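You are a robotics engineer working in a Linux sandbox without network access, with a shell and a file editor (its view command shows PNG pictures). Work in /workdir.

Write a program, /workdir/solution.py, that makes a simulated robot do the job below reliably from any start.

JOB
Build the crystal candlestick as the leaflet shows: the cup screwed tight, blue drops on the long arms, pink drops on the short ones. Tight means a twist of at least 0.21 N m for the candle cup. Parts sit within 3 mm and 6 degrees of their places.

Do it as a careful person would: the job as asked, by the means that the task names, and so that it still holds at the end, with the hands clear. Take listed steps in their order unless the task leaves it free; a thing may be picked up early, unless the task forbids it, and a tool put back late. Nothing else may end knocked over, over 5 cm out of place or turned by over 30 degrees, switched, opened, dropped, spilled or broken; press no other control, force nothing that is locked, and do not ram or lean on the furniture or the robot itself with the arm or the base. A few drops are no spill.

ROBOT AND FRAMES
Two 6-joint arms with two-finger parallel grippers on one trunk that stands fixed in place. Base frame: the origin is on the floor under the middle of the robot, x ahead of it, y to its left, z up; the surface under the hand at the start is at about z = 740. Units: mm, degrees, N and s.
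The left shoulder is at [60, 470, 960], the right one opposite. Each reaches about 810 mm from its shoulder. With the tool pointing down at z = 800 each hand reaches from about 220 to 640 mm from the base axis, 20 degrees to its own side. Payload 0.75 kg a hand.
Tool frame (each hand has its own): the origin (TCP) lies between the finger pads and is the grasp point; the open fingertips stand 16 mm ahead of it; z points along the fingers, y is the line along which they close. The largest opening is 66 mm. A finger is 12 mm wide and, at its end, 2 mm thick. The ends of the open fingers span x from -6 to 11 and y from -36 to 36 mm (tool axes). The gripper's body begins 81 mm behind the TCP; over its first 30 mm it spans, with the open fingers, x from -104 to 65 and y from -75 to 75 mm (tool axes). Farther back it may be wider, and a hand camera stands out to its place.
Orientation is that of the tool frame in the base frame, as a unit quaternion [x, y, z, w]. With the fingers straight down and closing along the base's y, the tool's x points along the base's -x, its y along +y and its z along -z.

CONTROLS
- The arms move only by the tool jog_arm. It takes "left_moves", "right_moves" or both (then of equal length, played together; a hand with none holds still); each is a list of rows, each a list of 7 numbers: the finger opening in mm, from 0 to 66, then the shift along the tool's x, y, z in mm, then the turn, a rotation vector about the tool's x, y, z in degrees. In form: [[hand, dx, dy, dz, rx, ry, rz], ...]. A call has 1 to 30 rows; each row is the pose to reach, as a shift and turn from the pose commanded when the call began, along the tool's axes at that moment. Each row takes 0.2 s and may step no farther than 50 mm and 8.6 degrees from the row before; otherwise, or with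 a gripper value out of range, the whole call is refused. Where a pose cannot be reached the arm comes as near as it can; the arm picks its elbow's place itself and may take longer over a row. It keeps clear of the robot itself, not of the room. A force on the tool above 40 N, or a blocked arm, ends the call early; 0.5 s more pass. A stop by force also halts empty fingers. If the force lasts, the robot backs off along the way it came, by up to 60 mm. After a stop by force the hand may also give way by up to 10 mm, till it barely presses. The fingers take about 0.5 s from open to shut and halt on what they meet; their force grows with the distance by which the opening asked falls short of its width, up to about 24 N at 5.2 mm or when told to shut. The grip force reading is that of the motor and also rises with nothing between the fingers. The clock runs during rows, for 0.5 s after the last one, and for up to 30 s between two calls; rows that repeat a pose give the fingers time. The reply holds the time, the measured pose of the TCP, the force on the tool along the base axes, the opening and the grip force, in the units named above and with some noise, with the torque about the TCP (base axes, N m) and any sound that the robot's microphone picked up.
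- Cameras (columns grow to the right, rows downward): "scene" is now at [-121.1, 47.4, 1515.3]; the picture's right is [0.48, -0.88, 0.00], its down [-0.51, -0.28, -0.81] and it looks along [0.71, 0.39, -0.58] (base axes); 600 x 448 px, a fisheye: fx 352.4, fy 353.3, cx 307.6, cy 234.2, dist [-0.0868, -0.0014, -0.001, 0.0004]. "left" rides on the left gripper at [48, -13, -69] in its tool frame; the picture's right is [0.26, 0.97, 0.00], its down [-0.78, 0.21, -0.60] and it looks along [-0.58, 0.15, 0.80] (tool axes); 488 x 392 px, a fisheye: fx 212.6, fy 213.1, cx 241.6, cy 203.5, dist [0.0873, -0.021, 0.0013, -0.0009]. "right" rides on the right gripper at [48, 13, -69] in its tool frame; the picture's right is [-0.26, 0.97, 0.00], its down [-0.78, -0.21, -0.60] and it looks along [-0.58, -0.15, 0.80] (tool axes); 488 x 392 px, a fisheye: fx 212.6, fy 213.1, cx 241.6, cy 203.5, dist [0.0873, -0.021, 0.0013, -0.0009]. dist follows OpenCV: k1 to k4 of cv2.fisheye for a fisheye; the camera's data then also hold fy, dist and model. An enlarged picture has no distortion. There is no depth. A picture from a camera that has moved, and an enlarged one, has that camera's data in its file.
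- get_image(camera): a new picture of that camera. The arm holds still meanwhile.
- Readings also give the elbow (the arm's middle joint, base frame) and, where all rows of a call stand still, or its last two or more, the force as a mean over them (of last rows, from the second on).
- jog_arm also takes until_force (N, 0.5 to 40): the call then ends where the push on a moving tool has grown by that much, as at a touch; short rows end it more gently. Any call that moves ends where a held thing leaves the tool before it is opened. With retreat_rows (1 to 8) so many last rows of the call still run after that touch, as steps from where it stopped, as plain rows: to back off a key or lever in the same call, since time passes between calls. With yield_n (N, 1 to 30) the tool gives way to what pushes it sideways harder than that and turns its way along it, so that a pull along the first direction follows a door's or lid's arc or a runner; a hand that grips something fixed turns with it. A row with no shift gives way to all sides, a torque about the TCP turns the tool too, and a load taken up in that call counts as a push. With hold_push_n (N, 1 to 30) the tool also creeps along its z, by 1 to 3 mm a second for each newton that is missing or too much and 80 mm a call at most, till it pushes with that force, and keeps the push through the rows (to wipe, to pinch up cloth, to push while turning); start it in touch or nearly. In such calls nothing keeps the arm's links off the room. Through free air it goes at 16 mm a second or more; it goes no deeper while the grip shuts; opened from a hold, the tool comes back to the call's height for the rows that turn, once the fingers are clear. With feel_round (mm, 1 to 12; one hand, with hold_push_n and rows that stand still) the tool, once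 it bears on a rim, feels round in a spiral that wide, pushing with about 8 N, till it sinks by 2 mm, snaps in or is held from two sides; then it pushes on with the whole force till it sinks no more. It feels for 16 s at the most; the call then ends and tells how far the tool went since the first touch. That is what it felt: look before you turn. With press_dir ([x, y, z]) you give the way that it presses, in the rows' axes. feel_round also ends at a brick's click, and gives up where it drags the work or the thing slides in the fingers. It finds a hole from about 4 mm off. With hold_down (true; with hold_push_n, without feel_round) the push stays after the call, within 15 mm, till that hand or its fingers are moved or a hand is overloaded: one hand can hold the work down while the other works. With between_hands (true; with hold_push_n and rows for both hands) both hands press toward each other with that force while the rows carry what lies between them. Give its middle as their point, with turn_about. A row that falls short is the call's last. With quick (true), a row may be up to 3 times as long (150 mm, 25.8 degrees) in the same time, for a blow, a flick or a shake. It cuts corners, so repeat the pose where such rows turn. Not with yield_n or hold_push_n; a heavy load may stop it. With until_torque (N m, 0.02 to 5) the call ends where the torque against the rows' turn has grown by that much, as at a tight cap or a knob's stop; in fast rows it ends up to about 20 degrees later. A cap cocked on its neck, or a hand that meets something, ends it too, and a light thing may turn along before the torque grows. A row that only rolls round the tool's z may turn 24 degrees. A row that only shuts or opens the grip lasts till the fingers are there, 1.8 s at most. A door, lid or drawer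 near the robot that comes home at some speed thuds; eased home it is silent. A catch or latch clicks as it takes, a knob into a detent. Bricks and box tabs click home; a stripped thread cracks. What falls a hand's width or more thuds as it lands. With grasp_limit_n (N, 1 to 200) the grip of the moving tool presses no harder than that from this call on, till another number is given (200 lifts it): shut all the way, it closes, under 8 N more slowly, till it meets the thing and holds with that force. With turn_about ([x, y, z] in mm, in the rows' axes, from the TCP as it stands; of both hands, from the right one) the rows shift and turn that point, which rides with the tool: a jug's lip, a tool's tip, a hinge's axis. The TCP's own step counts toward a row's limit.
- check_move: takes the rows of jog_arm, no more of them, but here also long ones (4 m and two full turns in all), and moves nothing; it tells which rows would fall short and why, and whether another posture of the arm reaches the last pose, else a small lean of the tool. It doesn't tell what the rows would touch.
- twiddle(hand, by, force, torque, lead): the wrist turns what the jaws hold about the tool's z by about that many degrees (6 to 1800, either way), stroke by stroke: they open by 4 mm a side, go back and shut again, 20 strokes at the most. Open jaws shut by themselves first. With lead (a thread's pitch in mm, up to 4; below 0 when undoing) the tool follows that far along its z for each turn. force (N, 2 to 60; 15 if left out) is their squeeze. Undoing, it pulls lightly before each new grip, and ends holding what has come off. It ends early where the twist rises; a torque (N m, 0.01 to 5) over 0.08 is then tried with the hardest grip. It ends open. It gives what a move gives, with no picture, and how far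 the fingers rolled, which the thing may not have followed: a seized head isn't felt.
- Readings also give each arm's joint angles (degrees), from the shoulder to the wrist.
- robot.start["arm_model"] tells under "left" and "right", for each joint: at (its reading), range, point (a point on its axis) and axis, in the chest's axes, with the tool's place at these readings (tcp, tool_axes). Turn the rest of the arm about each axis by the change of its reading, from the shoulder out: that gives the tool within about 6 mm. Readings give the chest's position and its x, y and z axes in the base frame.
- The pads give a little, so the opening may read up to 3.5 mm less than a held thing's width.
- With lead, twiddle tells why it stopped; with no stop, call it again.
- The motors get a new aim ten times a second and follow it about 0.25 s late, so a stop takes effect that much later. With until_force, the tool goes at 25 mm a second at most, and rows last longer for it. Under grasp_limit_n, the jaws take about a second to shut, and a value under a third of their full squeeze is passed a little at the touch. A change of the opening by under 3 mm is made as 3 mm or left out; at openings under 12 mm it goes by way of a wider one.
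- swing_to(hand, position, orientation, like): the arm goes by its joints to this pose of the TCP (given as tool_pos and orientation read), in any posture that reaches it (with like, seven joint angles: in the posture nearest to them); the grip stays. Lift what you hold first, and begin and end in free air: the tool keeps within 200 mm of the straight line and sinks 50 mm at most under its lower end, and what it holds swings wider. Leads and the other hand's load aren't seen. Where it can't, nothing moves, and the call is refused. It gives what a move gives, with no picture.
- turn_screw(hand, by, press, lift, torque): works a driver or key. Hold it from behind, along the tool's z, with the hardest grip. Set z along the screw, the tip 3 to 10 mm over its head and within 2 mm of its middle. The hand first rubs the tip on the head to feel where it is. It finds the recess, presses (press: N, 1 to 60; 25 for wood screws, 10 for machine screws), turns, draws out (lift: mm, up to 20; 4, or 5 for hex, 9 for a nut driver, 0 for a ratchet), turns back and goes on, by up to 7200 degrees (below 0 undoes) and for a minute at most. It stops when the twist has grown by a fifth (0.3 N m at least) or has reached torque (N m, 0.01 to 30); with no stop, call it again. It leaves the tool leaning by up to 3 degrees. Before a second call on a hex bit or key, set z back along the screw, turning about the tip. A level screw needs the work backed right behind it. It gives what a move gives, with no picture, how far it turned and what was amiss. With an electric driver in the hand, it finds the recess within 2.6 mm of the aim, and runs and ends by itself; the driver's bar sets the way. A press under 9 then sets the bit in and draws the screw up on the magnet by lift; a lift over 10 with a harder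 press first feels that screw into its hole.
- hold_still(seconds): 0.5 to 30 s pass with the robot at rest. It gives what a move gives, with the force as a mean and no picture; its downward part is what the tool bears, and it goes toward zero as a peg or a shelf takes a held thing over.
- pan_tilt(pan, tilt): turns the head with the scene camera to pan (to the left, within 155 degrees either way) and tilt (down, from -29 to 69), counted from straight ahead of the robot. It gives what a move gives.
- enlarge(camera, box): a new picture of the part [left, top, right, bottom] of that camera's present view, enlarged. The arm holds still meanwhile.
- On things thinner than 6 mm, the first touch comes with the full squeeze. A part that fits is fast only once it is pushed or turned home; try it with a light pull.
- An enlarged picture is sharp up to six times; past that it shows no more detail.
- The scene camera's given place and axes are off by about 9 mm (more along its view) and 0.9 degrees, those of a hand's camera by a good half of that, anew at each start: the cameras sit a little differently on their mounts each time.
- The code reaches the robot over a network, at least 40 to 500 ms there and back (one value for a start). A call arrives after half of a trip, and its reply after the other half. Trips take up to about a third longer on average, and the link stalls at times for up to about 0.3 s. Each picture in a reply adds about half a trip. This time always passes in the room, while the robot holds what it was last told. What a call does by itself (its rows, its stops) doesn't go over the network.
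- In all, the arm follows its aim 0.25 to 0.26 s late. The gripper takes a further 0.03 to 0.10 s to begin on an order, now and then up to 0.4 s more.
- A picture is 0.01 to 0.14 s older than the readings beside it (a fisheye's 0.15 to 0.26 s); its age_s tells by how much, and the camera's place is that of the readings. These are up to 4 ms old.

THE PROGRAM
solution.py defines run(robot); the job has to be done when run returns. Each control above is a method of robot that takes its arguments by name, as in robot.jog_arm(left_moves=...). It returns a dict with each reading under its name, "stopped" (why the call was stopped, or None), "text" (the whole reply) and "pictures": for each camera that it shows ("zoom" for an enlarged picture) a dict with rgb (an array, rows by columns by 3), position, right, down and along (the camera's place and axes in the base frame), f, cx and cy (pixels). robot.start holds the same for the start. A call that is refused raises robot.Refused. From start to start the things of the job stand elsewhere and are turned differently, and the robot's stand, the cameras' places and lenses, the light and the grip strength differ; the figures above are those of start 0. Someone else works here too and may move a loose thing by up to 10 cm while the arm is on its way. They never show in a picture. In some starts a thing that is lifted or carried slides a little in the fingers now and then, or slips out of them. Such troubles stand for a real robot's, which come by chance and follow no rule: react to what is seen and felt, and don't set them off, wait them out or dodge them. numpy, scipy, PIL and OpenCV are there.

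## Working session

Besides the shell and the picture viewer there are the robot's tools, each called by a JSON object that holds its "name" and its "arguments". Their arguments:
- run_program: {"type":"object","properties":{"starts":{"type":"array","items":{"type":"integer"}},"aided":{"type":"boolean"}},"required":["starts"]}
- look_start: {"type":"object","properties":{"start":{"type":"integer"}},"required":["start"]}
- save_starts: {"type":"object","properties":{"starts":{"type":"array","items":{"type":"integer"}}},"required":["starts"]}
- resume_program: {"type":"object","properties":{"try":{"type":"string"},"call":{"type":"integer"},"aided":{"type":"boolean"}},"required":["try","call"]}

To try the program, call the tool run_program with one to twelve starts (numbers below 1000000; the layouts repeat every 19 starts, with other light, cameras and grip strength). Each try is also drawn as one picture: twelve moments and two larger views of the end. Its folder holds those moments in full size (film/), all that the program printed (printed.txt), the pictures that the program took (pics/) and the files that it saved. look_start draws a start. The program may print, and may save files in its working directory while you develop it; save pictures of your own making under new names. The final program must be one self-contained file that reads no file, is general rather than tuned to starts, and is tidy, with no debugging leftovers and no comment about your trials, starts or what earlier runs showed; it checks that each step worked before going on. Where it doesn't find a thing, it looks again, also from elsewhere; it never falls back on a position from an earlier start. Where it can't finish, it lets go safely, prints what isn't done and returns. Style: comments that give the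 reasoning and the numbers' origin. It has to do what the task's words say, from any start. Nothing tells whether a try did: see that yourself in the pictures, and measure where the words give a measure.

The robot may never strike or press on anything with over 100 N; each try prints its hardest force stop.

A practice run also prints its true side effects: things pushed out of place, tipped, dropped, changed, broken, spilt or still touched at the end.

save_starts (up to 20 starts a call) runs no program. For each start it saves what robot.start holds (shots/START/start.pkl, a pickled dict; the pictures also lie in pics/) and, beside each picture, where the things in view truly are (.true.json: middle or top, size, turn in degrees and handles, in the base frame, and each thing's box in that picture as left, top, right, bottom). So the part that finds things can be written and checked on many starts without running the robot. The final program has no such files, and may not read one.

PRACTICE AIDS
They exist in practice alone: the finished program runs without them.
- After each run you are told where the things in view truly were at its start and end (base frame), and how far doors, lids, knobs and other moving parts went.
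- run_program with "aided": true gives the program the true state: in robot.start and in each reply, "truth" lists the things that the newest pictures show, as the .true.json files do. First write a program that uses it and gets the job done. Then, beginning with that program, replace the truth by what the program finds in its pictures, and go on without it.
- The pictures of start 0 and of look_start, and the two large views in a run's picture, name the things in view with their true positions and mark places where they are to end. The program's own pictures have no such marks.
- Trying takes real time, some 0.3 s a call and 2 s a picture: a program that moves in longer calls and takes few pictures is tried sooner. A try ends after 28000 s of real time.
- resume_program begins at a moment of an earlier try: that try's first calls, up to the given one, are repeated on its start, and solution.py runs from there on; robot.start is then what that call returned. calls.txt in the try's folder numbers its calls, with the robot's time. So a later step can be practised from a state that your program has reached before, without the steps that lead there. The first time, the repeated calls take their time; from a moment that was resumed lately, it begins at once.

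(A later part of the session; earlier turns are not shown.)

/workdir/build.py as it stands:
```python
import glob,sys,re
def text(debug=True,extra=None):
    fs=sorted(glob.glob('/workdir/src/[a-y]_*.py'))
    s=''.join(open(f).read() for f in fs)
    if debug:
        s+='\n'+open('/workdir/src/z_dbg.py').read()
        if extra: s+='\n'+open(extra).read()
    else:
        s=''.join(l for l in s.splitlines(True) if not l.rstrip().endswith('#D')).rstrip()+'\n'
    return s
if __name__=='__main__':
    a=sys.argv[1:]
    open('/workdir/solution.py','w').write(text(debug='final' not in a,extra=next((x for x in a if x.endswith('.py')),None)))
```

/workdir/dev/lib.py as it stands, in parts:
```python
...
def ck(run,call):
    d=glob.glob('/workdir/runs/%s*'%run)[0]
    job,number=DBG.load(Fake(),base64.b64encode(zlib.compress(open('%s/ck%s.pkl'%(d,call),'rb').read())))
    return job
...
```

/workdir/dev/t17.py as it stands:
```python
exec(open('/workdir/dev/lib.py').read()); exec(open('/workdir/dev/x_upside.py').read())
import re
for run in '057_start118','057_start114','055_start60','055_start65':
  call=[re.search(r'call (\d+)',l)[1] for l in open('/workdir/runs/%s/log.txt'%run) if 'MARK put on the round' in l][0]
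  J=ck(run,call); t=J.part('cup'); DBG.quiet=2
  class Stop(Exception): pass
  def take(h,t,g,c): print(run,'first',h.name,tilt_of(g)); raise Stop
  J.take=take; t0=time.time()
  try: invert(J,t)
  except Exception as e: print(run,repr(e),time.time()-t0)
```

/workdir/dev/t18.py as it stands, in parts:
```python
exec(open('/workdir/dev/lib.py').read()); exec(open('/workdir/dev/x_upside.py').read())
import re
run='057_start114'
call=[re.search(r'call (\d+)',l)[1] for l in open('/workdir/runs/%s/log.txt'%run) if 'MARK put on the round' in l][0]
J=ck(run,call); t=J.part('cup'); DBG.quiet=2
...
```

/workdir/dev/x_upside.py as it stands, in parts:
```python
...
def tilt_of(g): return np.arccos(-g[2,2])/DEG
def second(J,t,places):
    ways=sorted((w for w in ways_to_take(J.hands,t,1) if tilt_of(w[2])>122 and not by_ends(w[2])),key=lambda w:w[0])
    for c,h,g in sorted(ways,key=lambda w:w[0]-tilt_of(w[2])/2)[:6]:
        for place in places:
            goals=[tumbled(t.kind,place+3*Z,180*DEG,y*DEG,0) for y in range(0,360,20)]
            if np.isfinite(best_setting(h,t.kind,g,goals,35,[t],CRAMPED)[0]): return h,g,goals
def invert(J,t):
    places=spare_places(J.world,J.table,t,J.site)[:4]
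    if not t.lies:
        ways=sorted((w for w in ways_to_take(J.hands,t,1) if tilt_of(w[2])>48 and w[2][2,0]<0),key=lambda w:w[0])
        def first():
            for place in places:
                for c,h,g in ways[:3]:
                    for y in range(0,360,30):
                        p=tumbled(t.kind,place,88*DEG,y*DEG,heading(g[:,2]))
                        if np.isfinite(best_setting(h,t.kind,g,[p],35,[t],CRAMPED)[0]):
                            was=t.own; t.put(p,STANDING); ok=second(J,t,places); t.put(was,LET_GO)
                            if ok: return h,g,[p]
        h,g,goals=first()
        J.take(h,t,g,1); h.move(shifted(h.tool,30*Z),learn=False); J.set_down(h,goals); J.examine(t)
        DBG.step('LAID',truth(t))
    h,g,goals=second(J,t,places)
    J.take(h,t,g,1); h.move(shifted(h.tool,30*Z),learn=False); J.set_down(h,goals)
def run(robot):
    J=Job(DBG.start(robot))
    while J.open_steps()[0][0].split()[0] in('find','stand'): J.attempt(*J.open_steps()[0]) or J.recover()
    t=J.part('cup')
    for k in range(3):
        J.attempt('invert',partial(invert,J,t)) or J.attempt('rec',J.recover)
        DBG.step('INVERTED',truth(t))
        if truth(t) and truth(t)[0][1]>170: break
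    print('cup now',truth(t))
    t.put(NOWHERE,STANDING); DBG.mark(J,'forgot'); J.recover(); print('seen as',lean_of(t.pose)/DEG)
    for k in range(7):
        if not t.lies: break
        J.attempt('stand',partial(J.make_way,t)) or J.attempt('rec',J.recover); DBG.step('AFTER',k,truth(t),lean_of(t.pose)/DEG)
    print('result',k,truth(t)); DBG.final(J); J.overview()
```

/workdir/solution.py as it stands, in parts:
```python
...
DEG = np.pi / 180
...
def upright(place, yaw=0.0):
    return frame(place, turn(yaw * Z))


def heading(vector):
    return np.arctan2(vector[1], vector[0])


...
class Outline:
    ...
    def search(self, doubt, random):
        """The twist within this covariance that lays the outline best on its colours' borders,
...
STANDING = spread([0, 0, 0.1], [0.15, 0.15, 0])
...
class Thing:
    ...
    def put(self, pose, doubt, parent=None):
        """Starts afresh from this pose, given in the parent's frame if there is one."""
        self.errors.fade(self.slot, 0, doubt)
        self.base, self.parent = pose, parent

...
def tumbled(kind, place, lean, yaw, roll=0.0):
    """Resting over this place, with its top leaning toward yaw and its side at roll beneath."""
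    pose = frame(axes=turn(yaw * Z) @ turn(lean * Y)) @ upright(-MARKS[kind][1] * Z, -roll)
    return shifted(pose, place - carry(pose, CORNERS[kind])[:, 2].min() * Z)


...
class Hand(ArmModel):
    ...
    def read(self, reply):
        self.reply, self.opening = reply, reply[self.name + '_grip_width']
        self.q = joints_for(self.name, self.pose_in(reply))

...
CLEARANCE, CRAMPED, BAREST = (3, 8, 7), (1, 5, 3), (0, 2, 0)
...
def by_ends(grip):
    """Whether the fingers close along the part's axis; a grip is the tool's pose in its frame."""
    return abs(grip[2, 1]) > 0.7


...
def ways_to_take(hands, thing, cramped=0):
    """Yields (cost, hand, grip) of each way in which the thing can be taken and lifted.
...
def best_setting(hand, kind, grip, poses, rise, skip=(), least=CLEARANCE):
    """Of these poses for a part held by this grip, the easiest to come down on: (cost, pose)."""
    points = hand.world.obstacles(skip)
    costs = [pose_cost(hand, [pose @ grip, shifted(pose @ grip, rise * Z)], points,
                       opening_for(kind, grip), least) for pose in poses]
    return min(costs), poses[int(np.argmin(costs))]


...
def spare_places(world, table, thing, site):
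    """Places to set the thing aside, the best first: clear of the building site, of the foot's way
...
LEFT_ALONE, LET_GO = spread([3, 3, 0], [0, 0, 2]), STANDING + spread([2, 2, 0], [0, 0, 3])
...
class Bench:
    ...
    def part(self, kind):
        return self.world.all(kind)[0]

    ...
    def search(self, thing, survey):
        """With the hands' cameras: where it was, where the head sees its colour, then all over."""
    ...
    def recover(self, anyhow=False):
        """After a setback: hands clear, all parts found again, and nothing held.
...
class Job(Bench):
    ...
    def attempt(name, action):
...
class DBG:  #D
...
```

```bash
cd /workdir && python3 - <<'E'
p='dev/x_upside.py'; s=open(p).read()
a=s.index("        ways=sorted((w for w in ways_to_take(J.hands,t,1) if tilt_of(w[2])>48"); b=s.index("        h,g,goals=first()")
s=s[:a]+'''        ways=sorted((w for w in ways_to_take(J.hands,t,1) if tilt_of(w[2])>48 and w[2][2,0]<0),key=lambda w:w[0]-tilt_of(w[2]))
        ways=[next((w for w in ways if w[1] is h),None) for h in J.hands]
        def first():
            for place in places:
                for c,h,g in filter(None,ways):
                    for y in range(0,360,20):
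                        p=tumbled(t.kind,place,88*DEG,y*DEG,heading(g[:,2]))
                        if np.isfinite(best_setting(h,t.kind,g,[p],35,[t],CRAMPED)[0]):
                            was=t.own; t.put(p,STANDING); ok=second(J,t,places); t.put(was,LET_GO)
                            if ok: return h,g,[p]
'''+s[b:]
s=s.replace("J.site)[:4]","J.site)[:8]")
s=s.replace("    t=J.part('cup')\n","    t=J.part('cup'); J.attempt('aside',partial(J.set_aside,t)) or J.recover()\n")
open(p,'w').write(s)
E
sed -i "s/  J.take=take/  t.put(upright(spare_places(J.world,J.table,t,J.site)[0]),LET_GO); J.take=take/" dev/t17.py; python3 dev/t17.py 2>&1 | cut -c1-200; python3 build.py dev/x_upside.py && python3 -m py_compile solution.py
```

```text
057_start118 first right 50.00000000000001
057_start118 Stop() 15.299985647201538
057_start114 first right 50.0
057_start114 Stop() 18.463727712631226
055_start60 first right 50.00000000000001
055_start60 Stop() 13.673794031143188
055_start65 TypeError('cannot unpack non-iterable NoneType object') 5.871129989624023
```

{"name": "run_program", "arguments": {"starts": [60,61,114], "aided": true}}

```text
start 60: the program ran to its end; ended at 432 s after 207 calls; force stops 0; side effects: none; picture: runs/059_start60/film.png
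truly, at the start (base frame, mm): candlestick foot middle [469.0, 9.0, 817.0], turned -93.0 degrees; round stem bead middle [582.0, -11.0, 761.0], turned -121.0 degrees; long stem bead middle [499.0, -339.0, 768.0], turned 83.0 degrees; hook crown middle [464.0, 249.0, 748.0], turned 167.0 degrees; candle middle [346.0, -32.0, 775.0], turned 165.0 degrees; long prism drop middle [314.0, -106.0, 789.0], turned -10.0 degrees; long prism drop middle [359.0, -114.0, 789.0], turned -10.0 degrees; long prism drop middle [404.0, -123.0, 789.0], turned -10.0 degrees; long prism drop middle [450.0, -131.0, 789.0], turned -10.0 degrees; short prism drop middle [427.0, -209.0, 778.0], turned -8.0 degrees; short prism drop middle [473.0, -216.0, 778.0], turned -8.0 degrees; short prism drop middle [518.0, -222.0, 778.0], turned -8.0 degrees; short prism drop middle [564.0, -229.0, 778.0], turned -8.0 degrees; candle cup middle [599.0, -99.0, 755.0], turned -108.0 degrees; drop holder middle [382.0, -118.0, 753.0], turned -100.0 degrees; drop holder middle [496.0, -219.0, 753.0], turned -98.0 degrees
truly, at the end (base frame, mm): candlestick foot middle [314.0, 130.0, 817.0], turned -120.0 degrees; round stem bead middle [582.0, -11.0, 761.0], turned -121.0 degrees; long stem bead middle [499.0, -339.0, 768.0], turned 83.0 degrees; hook crown middle [464.0, 249.0, 748.0], turned 167.0 degrees; candle middle [346.0, -32.0, 775.0], turned 165.0 degrees; long prism drop middle [314.0, -106.0, 789.0], turned -10.0 degrees; long prism drop middle [359.0, -114.0, 789.0], turned -10.0 degrees; long prism drop middle [404.0, -123.0, 789.0], turned -10.0 degrees; long prism drop middle [450.0, -131.0, 789.0], turned -10.0 degrees; short prism drop middle [427.0, -209.0, 778.0], turned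 -8.0 degrees; short prism drop middle [473.0, -216.0, 778.0], turned -8.0 degrees; short prism drop middle [518.0, -222.0, 778.0], turned -8.0 degrees; short prism drop middle [564.0, -229.0, 778.0], turned -8.0 degrees; candle cup middle [405.0, -361.0, 755.0], turned 4.0 degrees; drop holder middle [496.0, -219.0, 753.0], turned -98.0 degrees
Could not stand the foot within reach: the foot is not where it was.
Could not invert: cannot unpack non-iterable NoneType object.
Could not invert: cannot unpack non-iterable NoneType object.
Could not invert: cannot unpack non-iterable NoneType object.
cup now [([410.0, -367.0, 754.0], 70)]
seen as 68.53998536730671
result 1 [([405.0, -361.0, 755.0], 0)]

start 61: the program ran to its end; ended at 384 s after 190 calls; force stops 0; side effects: none; picture: runs/059_start61/film.png
truly, at the start (base frame, mm): candlestick foot middle [350.0, 0.0, 817.0], turned 79.0 degrees; round stem bead middle [298.0, 157.0, 761.0], turned -14.0 degrees; long stem bead middle [390.0, 118.0, 768.0], turned 117.0 degrees; hook crown middle [526.0, 115.0, 748.0], turned -96.0 degrees; candle middle [560.0, -15.0, 775.0], turned 91.0 degrees; long prism drop middle [460.0, -112.0, 789.0], turned 1.0 degrees; long prism drop middle [506.0, -111.0, 789.0], turned 1.0 degrees; long prism drop middle [552.0, -110.0, 789.0], turned 1.0 degrees; long prism drop middle [598.0, -110.0, 789.0], turned 1.0 degrees; short prism drop middle [427.0, -213.0, 778.0], turned -13.0 degrees; short prism drop middle [472.0, -223.0, 778.0], turned -13.0 degrees; short prism drop middle [516.0, -234.0, 778.0], turned -13.0 degrees; short prism drop middle [561.0, -245.0, 778.0], turned -13.0 degrees; candle cup middle [482.0, -14.0, 755.0], turned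 64.0 degrees; drop holder middle [494.0, -229.0, 753.0], turned -103.0 degrees; drop holder middle [529.0, -111.0, 753.0], turned -89.0 degrees
truly, at the end (base frame, mm): candlestick foot middle [308.0, 33.0, 817.0], turned 75.0 degrees; round stem bead middle [298.0, 157.0, 761.0], turned -14.0 degrees; long stem bead middle [390.0, 118.0, 768.0], turned 117.0 degrees; hook crown middle [526.0, 115.0, 748.0], turned -96.0 degrees; candle middle [560.0, -15.0, 775.0], turned 91.0 degrees; long prism drop middle [460.0, -112.0, 789.0], turned 1.0 degrees; long prism drop middle [506.0, -111.0, 789.0], turned 1.0 degrees; long prism drop middle [552.0, -110.0, 789.0], turned 1.0 degrees; long prism drop middle [598.0, -110.0, 789.0], turned 1.0 degrees; short prism drop middle [427.0, -213.0, 778.0], turned -13.0 degrees; short prism drop middle [472.0, -223.0, 778.0], turned -13.0 degrees; short prism drop middle [516.0, -234.0, 778.0], turned -13.0 degrees; short prism drop middle [561.0, -245.0, 778.0], turned -13.0 degrees; candle cup middle [319.0, -274.0, 755.0], turned 56.0 degrees; drop holder middle [494.0, -229.0, 753.0], turned -103.0 degrees
Could not invert: cannot unpack non-iterable NoneType object.
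Could not invert: cannot unpack non-iterable NoneType object.
Could not invert: cannot unpack non-iterable NoneType object.
cup now [([314.0, -255.0, 754.0], 71)]
seen as 72.31798575019843
result 1 [([319.0, -274.0, 755.0], 0)]

start 114: the program ran to its end; ended at 484 s after 232 calls; force stops 0; side effects: none; picture: runs/059_start114/film.png
truly, at the start (base frame, mm): candlestick foot middle [538.0, -27.0, 817.0], turned 3.0 degrees; round stem bead middle [622.0, 87.0, 761.0], turned 54.0 degrees; long stem bead middle [372.0, -216.0, 768.0], turned 149.0 degrees; hook crown middle [496.0, 295.0, 748.0], turned 131.0 degrees; candle middle [405.0, 39.0, 775.0], turned 180.0 degrees; long prism drop middle [497.0, -128.0, 789.0], turned -1.0 degrees; long prism drop middle [543.0, -128.0, 789.0], turned -1.0 degrees; long prism drop middle [589.0, -129.0, 789.0], turned -1.0 degrees; long prism drop middle [635.0, -130.0, 789.0], turned -1.0 degrees; short prism drop middle [458.0, -205.0, 778.0], turned -9.0 degrees; short prism drop middle [504.0, -212.0, 778.0], turned -9.0 degrees; short prism drop middle [549.0, -219.0, 778.0], turned -9.0 degrees; short prism drop middle [595.0, -226.0, 778.0], turned -9.0 degrees; candle cup middle [462.0, 65.0, 755.0], turned -160.0 degrees; drop holder middle [527.0, -215.0, 753.0], turned -99.0 degrees; drop holder middle [566.0, -129.0, 753.0], turned -91.0 degrees
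truly, at the end (base frame, mm): candlestick foot middle [364.0, 66.0, 817.0], turned 44.0 degrees; round stem bead middle [622.0, 87.0, 761.0], turned 54.0 degrees; long stem bead middle [372.0, -216.0, 768.0], turned 149.0 degrees; hook crown middle [496.0, 295.0, 748.0], turned 131.0 degrees; candle middle [365.0, 241.0, 775.0], turned -166.0 degrees; long prism drop middle [497.0, -128.0, 789.0], turned -1.0 degrees; long prism drop middle [543.0, -128.0, 789.0], turned -1.0 degrees; long prism drop middle [589.0, -129.0, 789.0], turned -1.0 degrees; long prism drop middle [635.0, -130.0, 789.0], turned -1.0 degrees; short prism drop middle [458.0, -205.0, 778.0], turned -9.0 degrees; short prism drop middle [504.0, -212.0, 778.0], turned -9.0 degrees; short prism drop middle [549.0, -219.0, 778.0], turned -9.0 degrees; short prism drop middle [595.0, -226.0, 778.0], turned -9.0 degrees; candle cup middle [392.0, -329.0, 755.0], turned 60.0 degrees
Could not stand the foot within reach: the foot is not where it was.
Could not invert: cannot unpack non-iterable NoneType object.
Could not invert: cannot unpack non-iterable NoneType object.
Could not invert: cannot unpack non-iterable NoneType object.
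cup now [([385.0, -318.0, 754.0], 71)]
seen as 69.68366313281751
result 1 [([392.0, -329.0, 755.0], 0)]
```

```bash
cd /workdir && python3 - <<'E'
p='dev/x_upside.py'; s=open(p).read()
a=s.index("def second("); b=s.index("def invert(")
s=s[:a]+'''def second(J,t,places):
    ways=sorted((w for w in ways_to_take(J.hands,t,1) if tilt_of(w[2])>112 and not by_ends(w[2])),key=lambda w:w[0]-tilt_of(w[2])/2)
    for c,h,g in ways[:10]:
        for place in places:
            for extra in 50,45,40:
                goals=[tumbled(t.kind,place+3*Z,min(180,tilt_of(g)+extra)*DEG,y*DEG,heading(g[:,2])) for y in range(0,360,20)]
                if np.isfinite(best_setting(h,t.kind,g,goals,35,[t],CRAMPED)[0]): return h,g,goals
'''+s[b:]
s=s.replace("t.put(p,STANDING); ok","t.put(tumbled(t.kind,place,70*DEG,y*DEG,heading(g[:,2])),STANDING); ok")
open(p,'w').write(s)
E
ls runs/059_start6*/ck*; cat > dev/t19.py <<'E'
exec(open('/workdir/dev/lib.py').read()); exec(open('/workdir/dev/x_upside.py').read())
import re
for run in '057_start118','057_start114','055_start60':
  call=[re.search(r'call (\d+)',l)[1] for l in open('/workdir/runs/%s/log.txt'%run) if 'MARK put on the round' in l][0]
  J=ck(run,call); t=J.part('cup'); DBG.quiet=2
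  class Stop(Exception): pass
  def take(h,t,g,c): print(run,'first',h.name,tilt_of(g)); raise Stop
  t.put(upright(spare_places(J.world,J.table,t,J.site)[0]),LET_GO); J.take=take; t0=time.time()
  try: invert(J,t)
  except Exception as e: print(run,repr(e),time.time()-t0)
E
python3 dev/t19.py | cut -c1-200;  python3 build.py dev/x_upside.py && python3 -m py_compile solution.py
```

```text
runs/059_start60/ck171.pkl
runs/059_start61/ck156.pkl
057_start118 first right 50.00000000000001
057_start118 Stop() 12.26000452041626
057_start114 first right 50.0
057_start114 Stop() 17.048579216003418
055_start60 first right 50.00000000000001
055_start60 Stop() 12.840614080429077
```

{"name": "run_program", "arguments": {"starts": [60,61], "aided": true}}

```text
start 60: the program ran to its end; ended at 433 s after 198 calls; force stops 0; side effects: none; picture: runs/060_start60/film.png
truly, at the start (base frame, mm): candlestick foot middle [469.0, 9.0, 817.0], turned -93.0 degrees; round stem bead middle [582.0, -11.0, 761.0], turned -121.0 degrees; long stem bead middle [499.0, -339.0, 768.0], turned 83.0 degrees; hook crown middle [464.0, 249.0, 748.0], turned 167.0 degrees; candle middle [346.0, -32.0, 775.0], turned 165.0 degrees; long prism drop middle [314.0, -106.0, 789.0], turned -10.0 degrees; long prism drop middle [359.0, -114.0, 789.0], turned -10.0 degrees; long prism drop middle [404.0, -123.0, 789.0], turned -10.0 degrees; long prism drop middle [450.0, -131.0, 789.0], turned -10.0 degrees; short prism drop middle [427.0, -209.0, 778.0], turned -8.0 degrees; short prism drop middle [473.0, -216.0, 778.0], turned -8.0 degrees; short prism drop middle [518.0, -222.0, 778.0], turned -8.0 degrees; short prism drop middle [564.0, -229.0, 778.0], turned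 -8.0 degrees; candle cup middle [599.0, -99.0, 755.0], turned -108.0 degrees; drop holder middle [382.0, -118.0, 753.0], turned -100.0 degrees; drop holder middle [496.0, -219.0, 753.0], turned -98.0 degrees
truly, at the end (base frame, mm): candlestick foot middle [313.0, 127.0, 817.0], turned -60.0 degrees; round stem bead middle [582.0, -11.0, 761.0], turned -121.0 degrees; long stem bead middle [499.0, -339.0, 768.0], turned 83.0 degrees; hook crown middle [464.0, 249.0, 748.0], turned 167.0 degrees; candle middle [346.0, -32.0, 775.0], turned 165.0 degrees; long prism drop middle [314.0, -106.0, 789.0], turned -10.0 degrees; long prism drop middle [359.0, -114.0, 789.0], turned -10.0 degrees; long prism drop middle [404.0, -123.0, 789.0], turned -10.0 degrees; long prism drop middle [450.0, -131.0, 789.0], turned -10.0 degrees; short prism drop middle [427.0, -209.0, 778.0], turned -8.0 degrees; short prism drop middle [473.0, -216.0, 778.0], turned -8.0 degrees; short prism drop middle [518.0, -222.0, 778.0], turned -8.0 degrees; short prism drop middle [564.0, -229.0, 778.0], turned -8.0 degrees; candle cup middle [369.0, -354.0, 755.0], turned -30.0 degrees; drop holder middle [496.0, -219.0, 753.0], turned -98.0 degrees
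cup now [([405.0, -321.0, 756.0], 180)]
seen as 179.24570215033498
result 2 [([369.0, -354.0, 755.0], 0)]

start 61: the program ran to its end; ended at 450 s after 206 calls; force stops 0; side effects: none; picture: runs/060_start61/film.png
truly, at the start (base frame, mm): candlestick foot middle [350.0, 0.0, 817.0], turned 79.0 degrees; round stem bead middle [298.0, 157.0, 761.0], turned -14.0 degrees; long stem bead middle [390.0, 118.0, 768.0], turned 117.0 degrees; hook crown middle [526.0, 115.0, 748.0], turned -96.0 degrees; candle middle [560.0, -15.0, 775.0], turned 91.0 degrees; long prism drop middle [460.0, -112.0, 789.0], turned 1.0 degrees; long prism drop middle [506.0, -111.0, 789.0], turned 1.0 degrees; long prism drop middle [552.0, -110.0, 789.0], turned 1.0 degrees; long prism drop middle [598.0, -110.0, 789.0], turned 1.0 degrees; short prism drop middle [427.0, -213.0, 778.0], turned -13.0 degrees; short prism drop middle [472.0, -223.0, 778.0], turned -13.0 degrees; short prism drop middle [516.0, -234.0, 778.0], turned -13.0 degrees; short prism drop middle [561.0, -245.0, 778.0], turned -13.0 degrees; candle cup middle [482.0, -14.0, 755.0], turned 64.0 degrees; drop holder middle [494.0, -229.0, 753.0], turned -103.0 degrees; drop holder middle [529.0, -111.0, 753.0], turned -89.0 degrees
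truly, at the end (base frame, mm): candlestick foot middle [308.0, 33.0, 817.0], turned 75.0 degrees; round stem bead middle [298.0, 157.0, 761.0], turned -14.0 degrees; long stem bead middle [390.0, 118.0, 768.0], turned 117.0 degrees; hook crown middle [526.0, 115.0, 748.0], turned -96.0 degrees; candle middle [560.0, -15.0, 775.0], turned 91.0 degrees; long prism drop middle [460.0, -112.0, 789.0], turned 1.0 degrees; long prism drop middle [506.0, -111.0, 789.0], turned 1.0 degrees; long prism drop middle [552.0, -110.0, 789.0], turned 1.0 degrees; long prism drop middle [598.0, -110.0, 789.0], turned 1.0 degrees; short prism drop middle [427.0, -213.0, 778.0], turned -13.0 degrees; short prism drop middle [472.0, -223.0, 778.0], turned -13.0 degrees; short prism drop middle [516.0, -234.0, 778.0], turned -13.0 degrees; short prism drop middle [561.0, -245.0, 778.0], turned -13.0 degrees; candle cup middle [316.0, -270.0, 755.0], turned -178.0 degrees; drop holder middle [494.0, -229.0, 753.0], turned -103.0 degrees
cup now [([335.0, -163.0, 756.0], 180)]
seen as 179.17935420527579
Could not stand: the right arm does not reach that far.
result 3 [([316.0, -270.0, 755.0], 0)]
```

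```bash
cd /workdir && python3 build.py final && python3 -m py_compile solution.py && cp solution.py dev/final_061.py && rm -rf dev/src_061 && cp -r src dev/src_061 && diff dev/final_056.py solution.py; awk 'length>100{print FNR": "length}' solution.py; grep -c -E "DBG|truth|pickle" solution.py
```

```text
2364,2365c2364,2368
<         """The whole crown, then arm and drop in one picture, so that the camera's errors cancel."""
<         crown = self.part('crown')
---
>         """The whole crown, then arm and drop in one picture, so that the camera's errors cancel.
> 
>         Between the fingers too little of the crown may show in the second; the first then serves.
>         """
>         crown, seen = self.part('crown'), False
2368c2371
<             hand.look(crown)
---
>             seen = hand.look(crown)
2372c2375
<         return self.world.fit(picture, crown) and self.world.fit(picture, drop)
---
>         return (self.world.fit(picture, crown) or seen) and self.world.fit(picture, drop)
0
```

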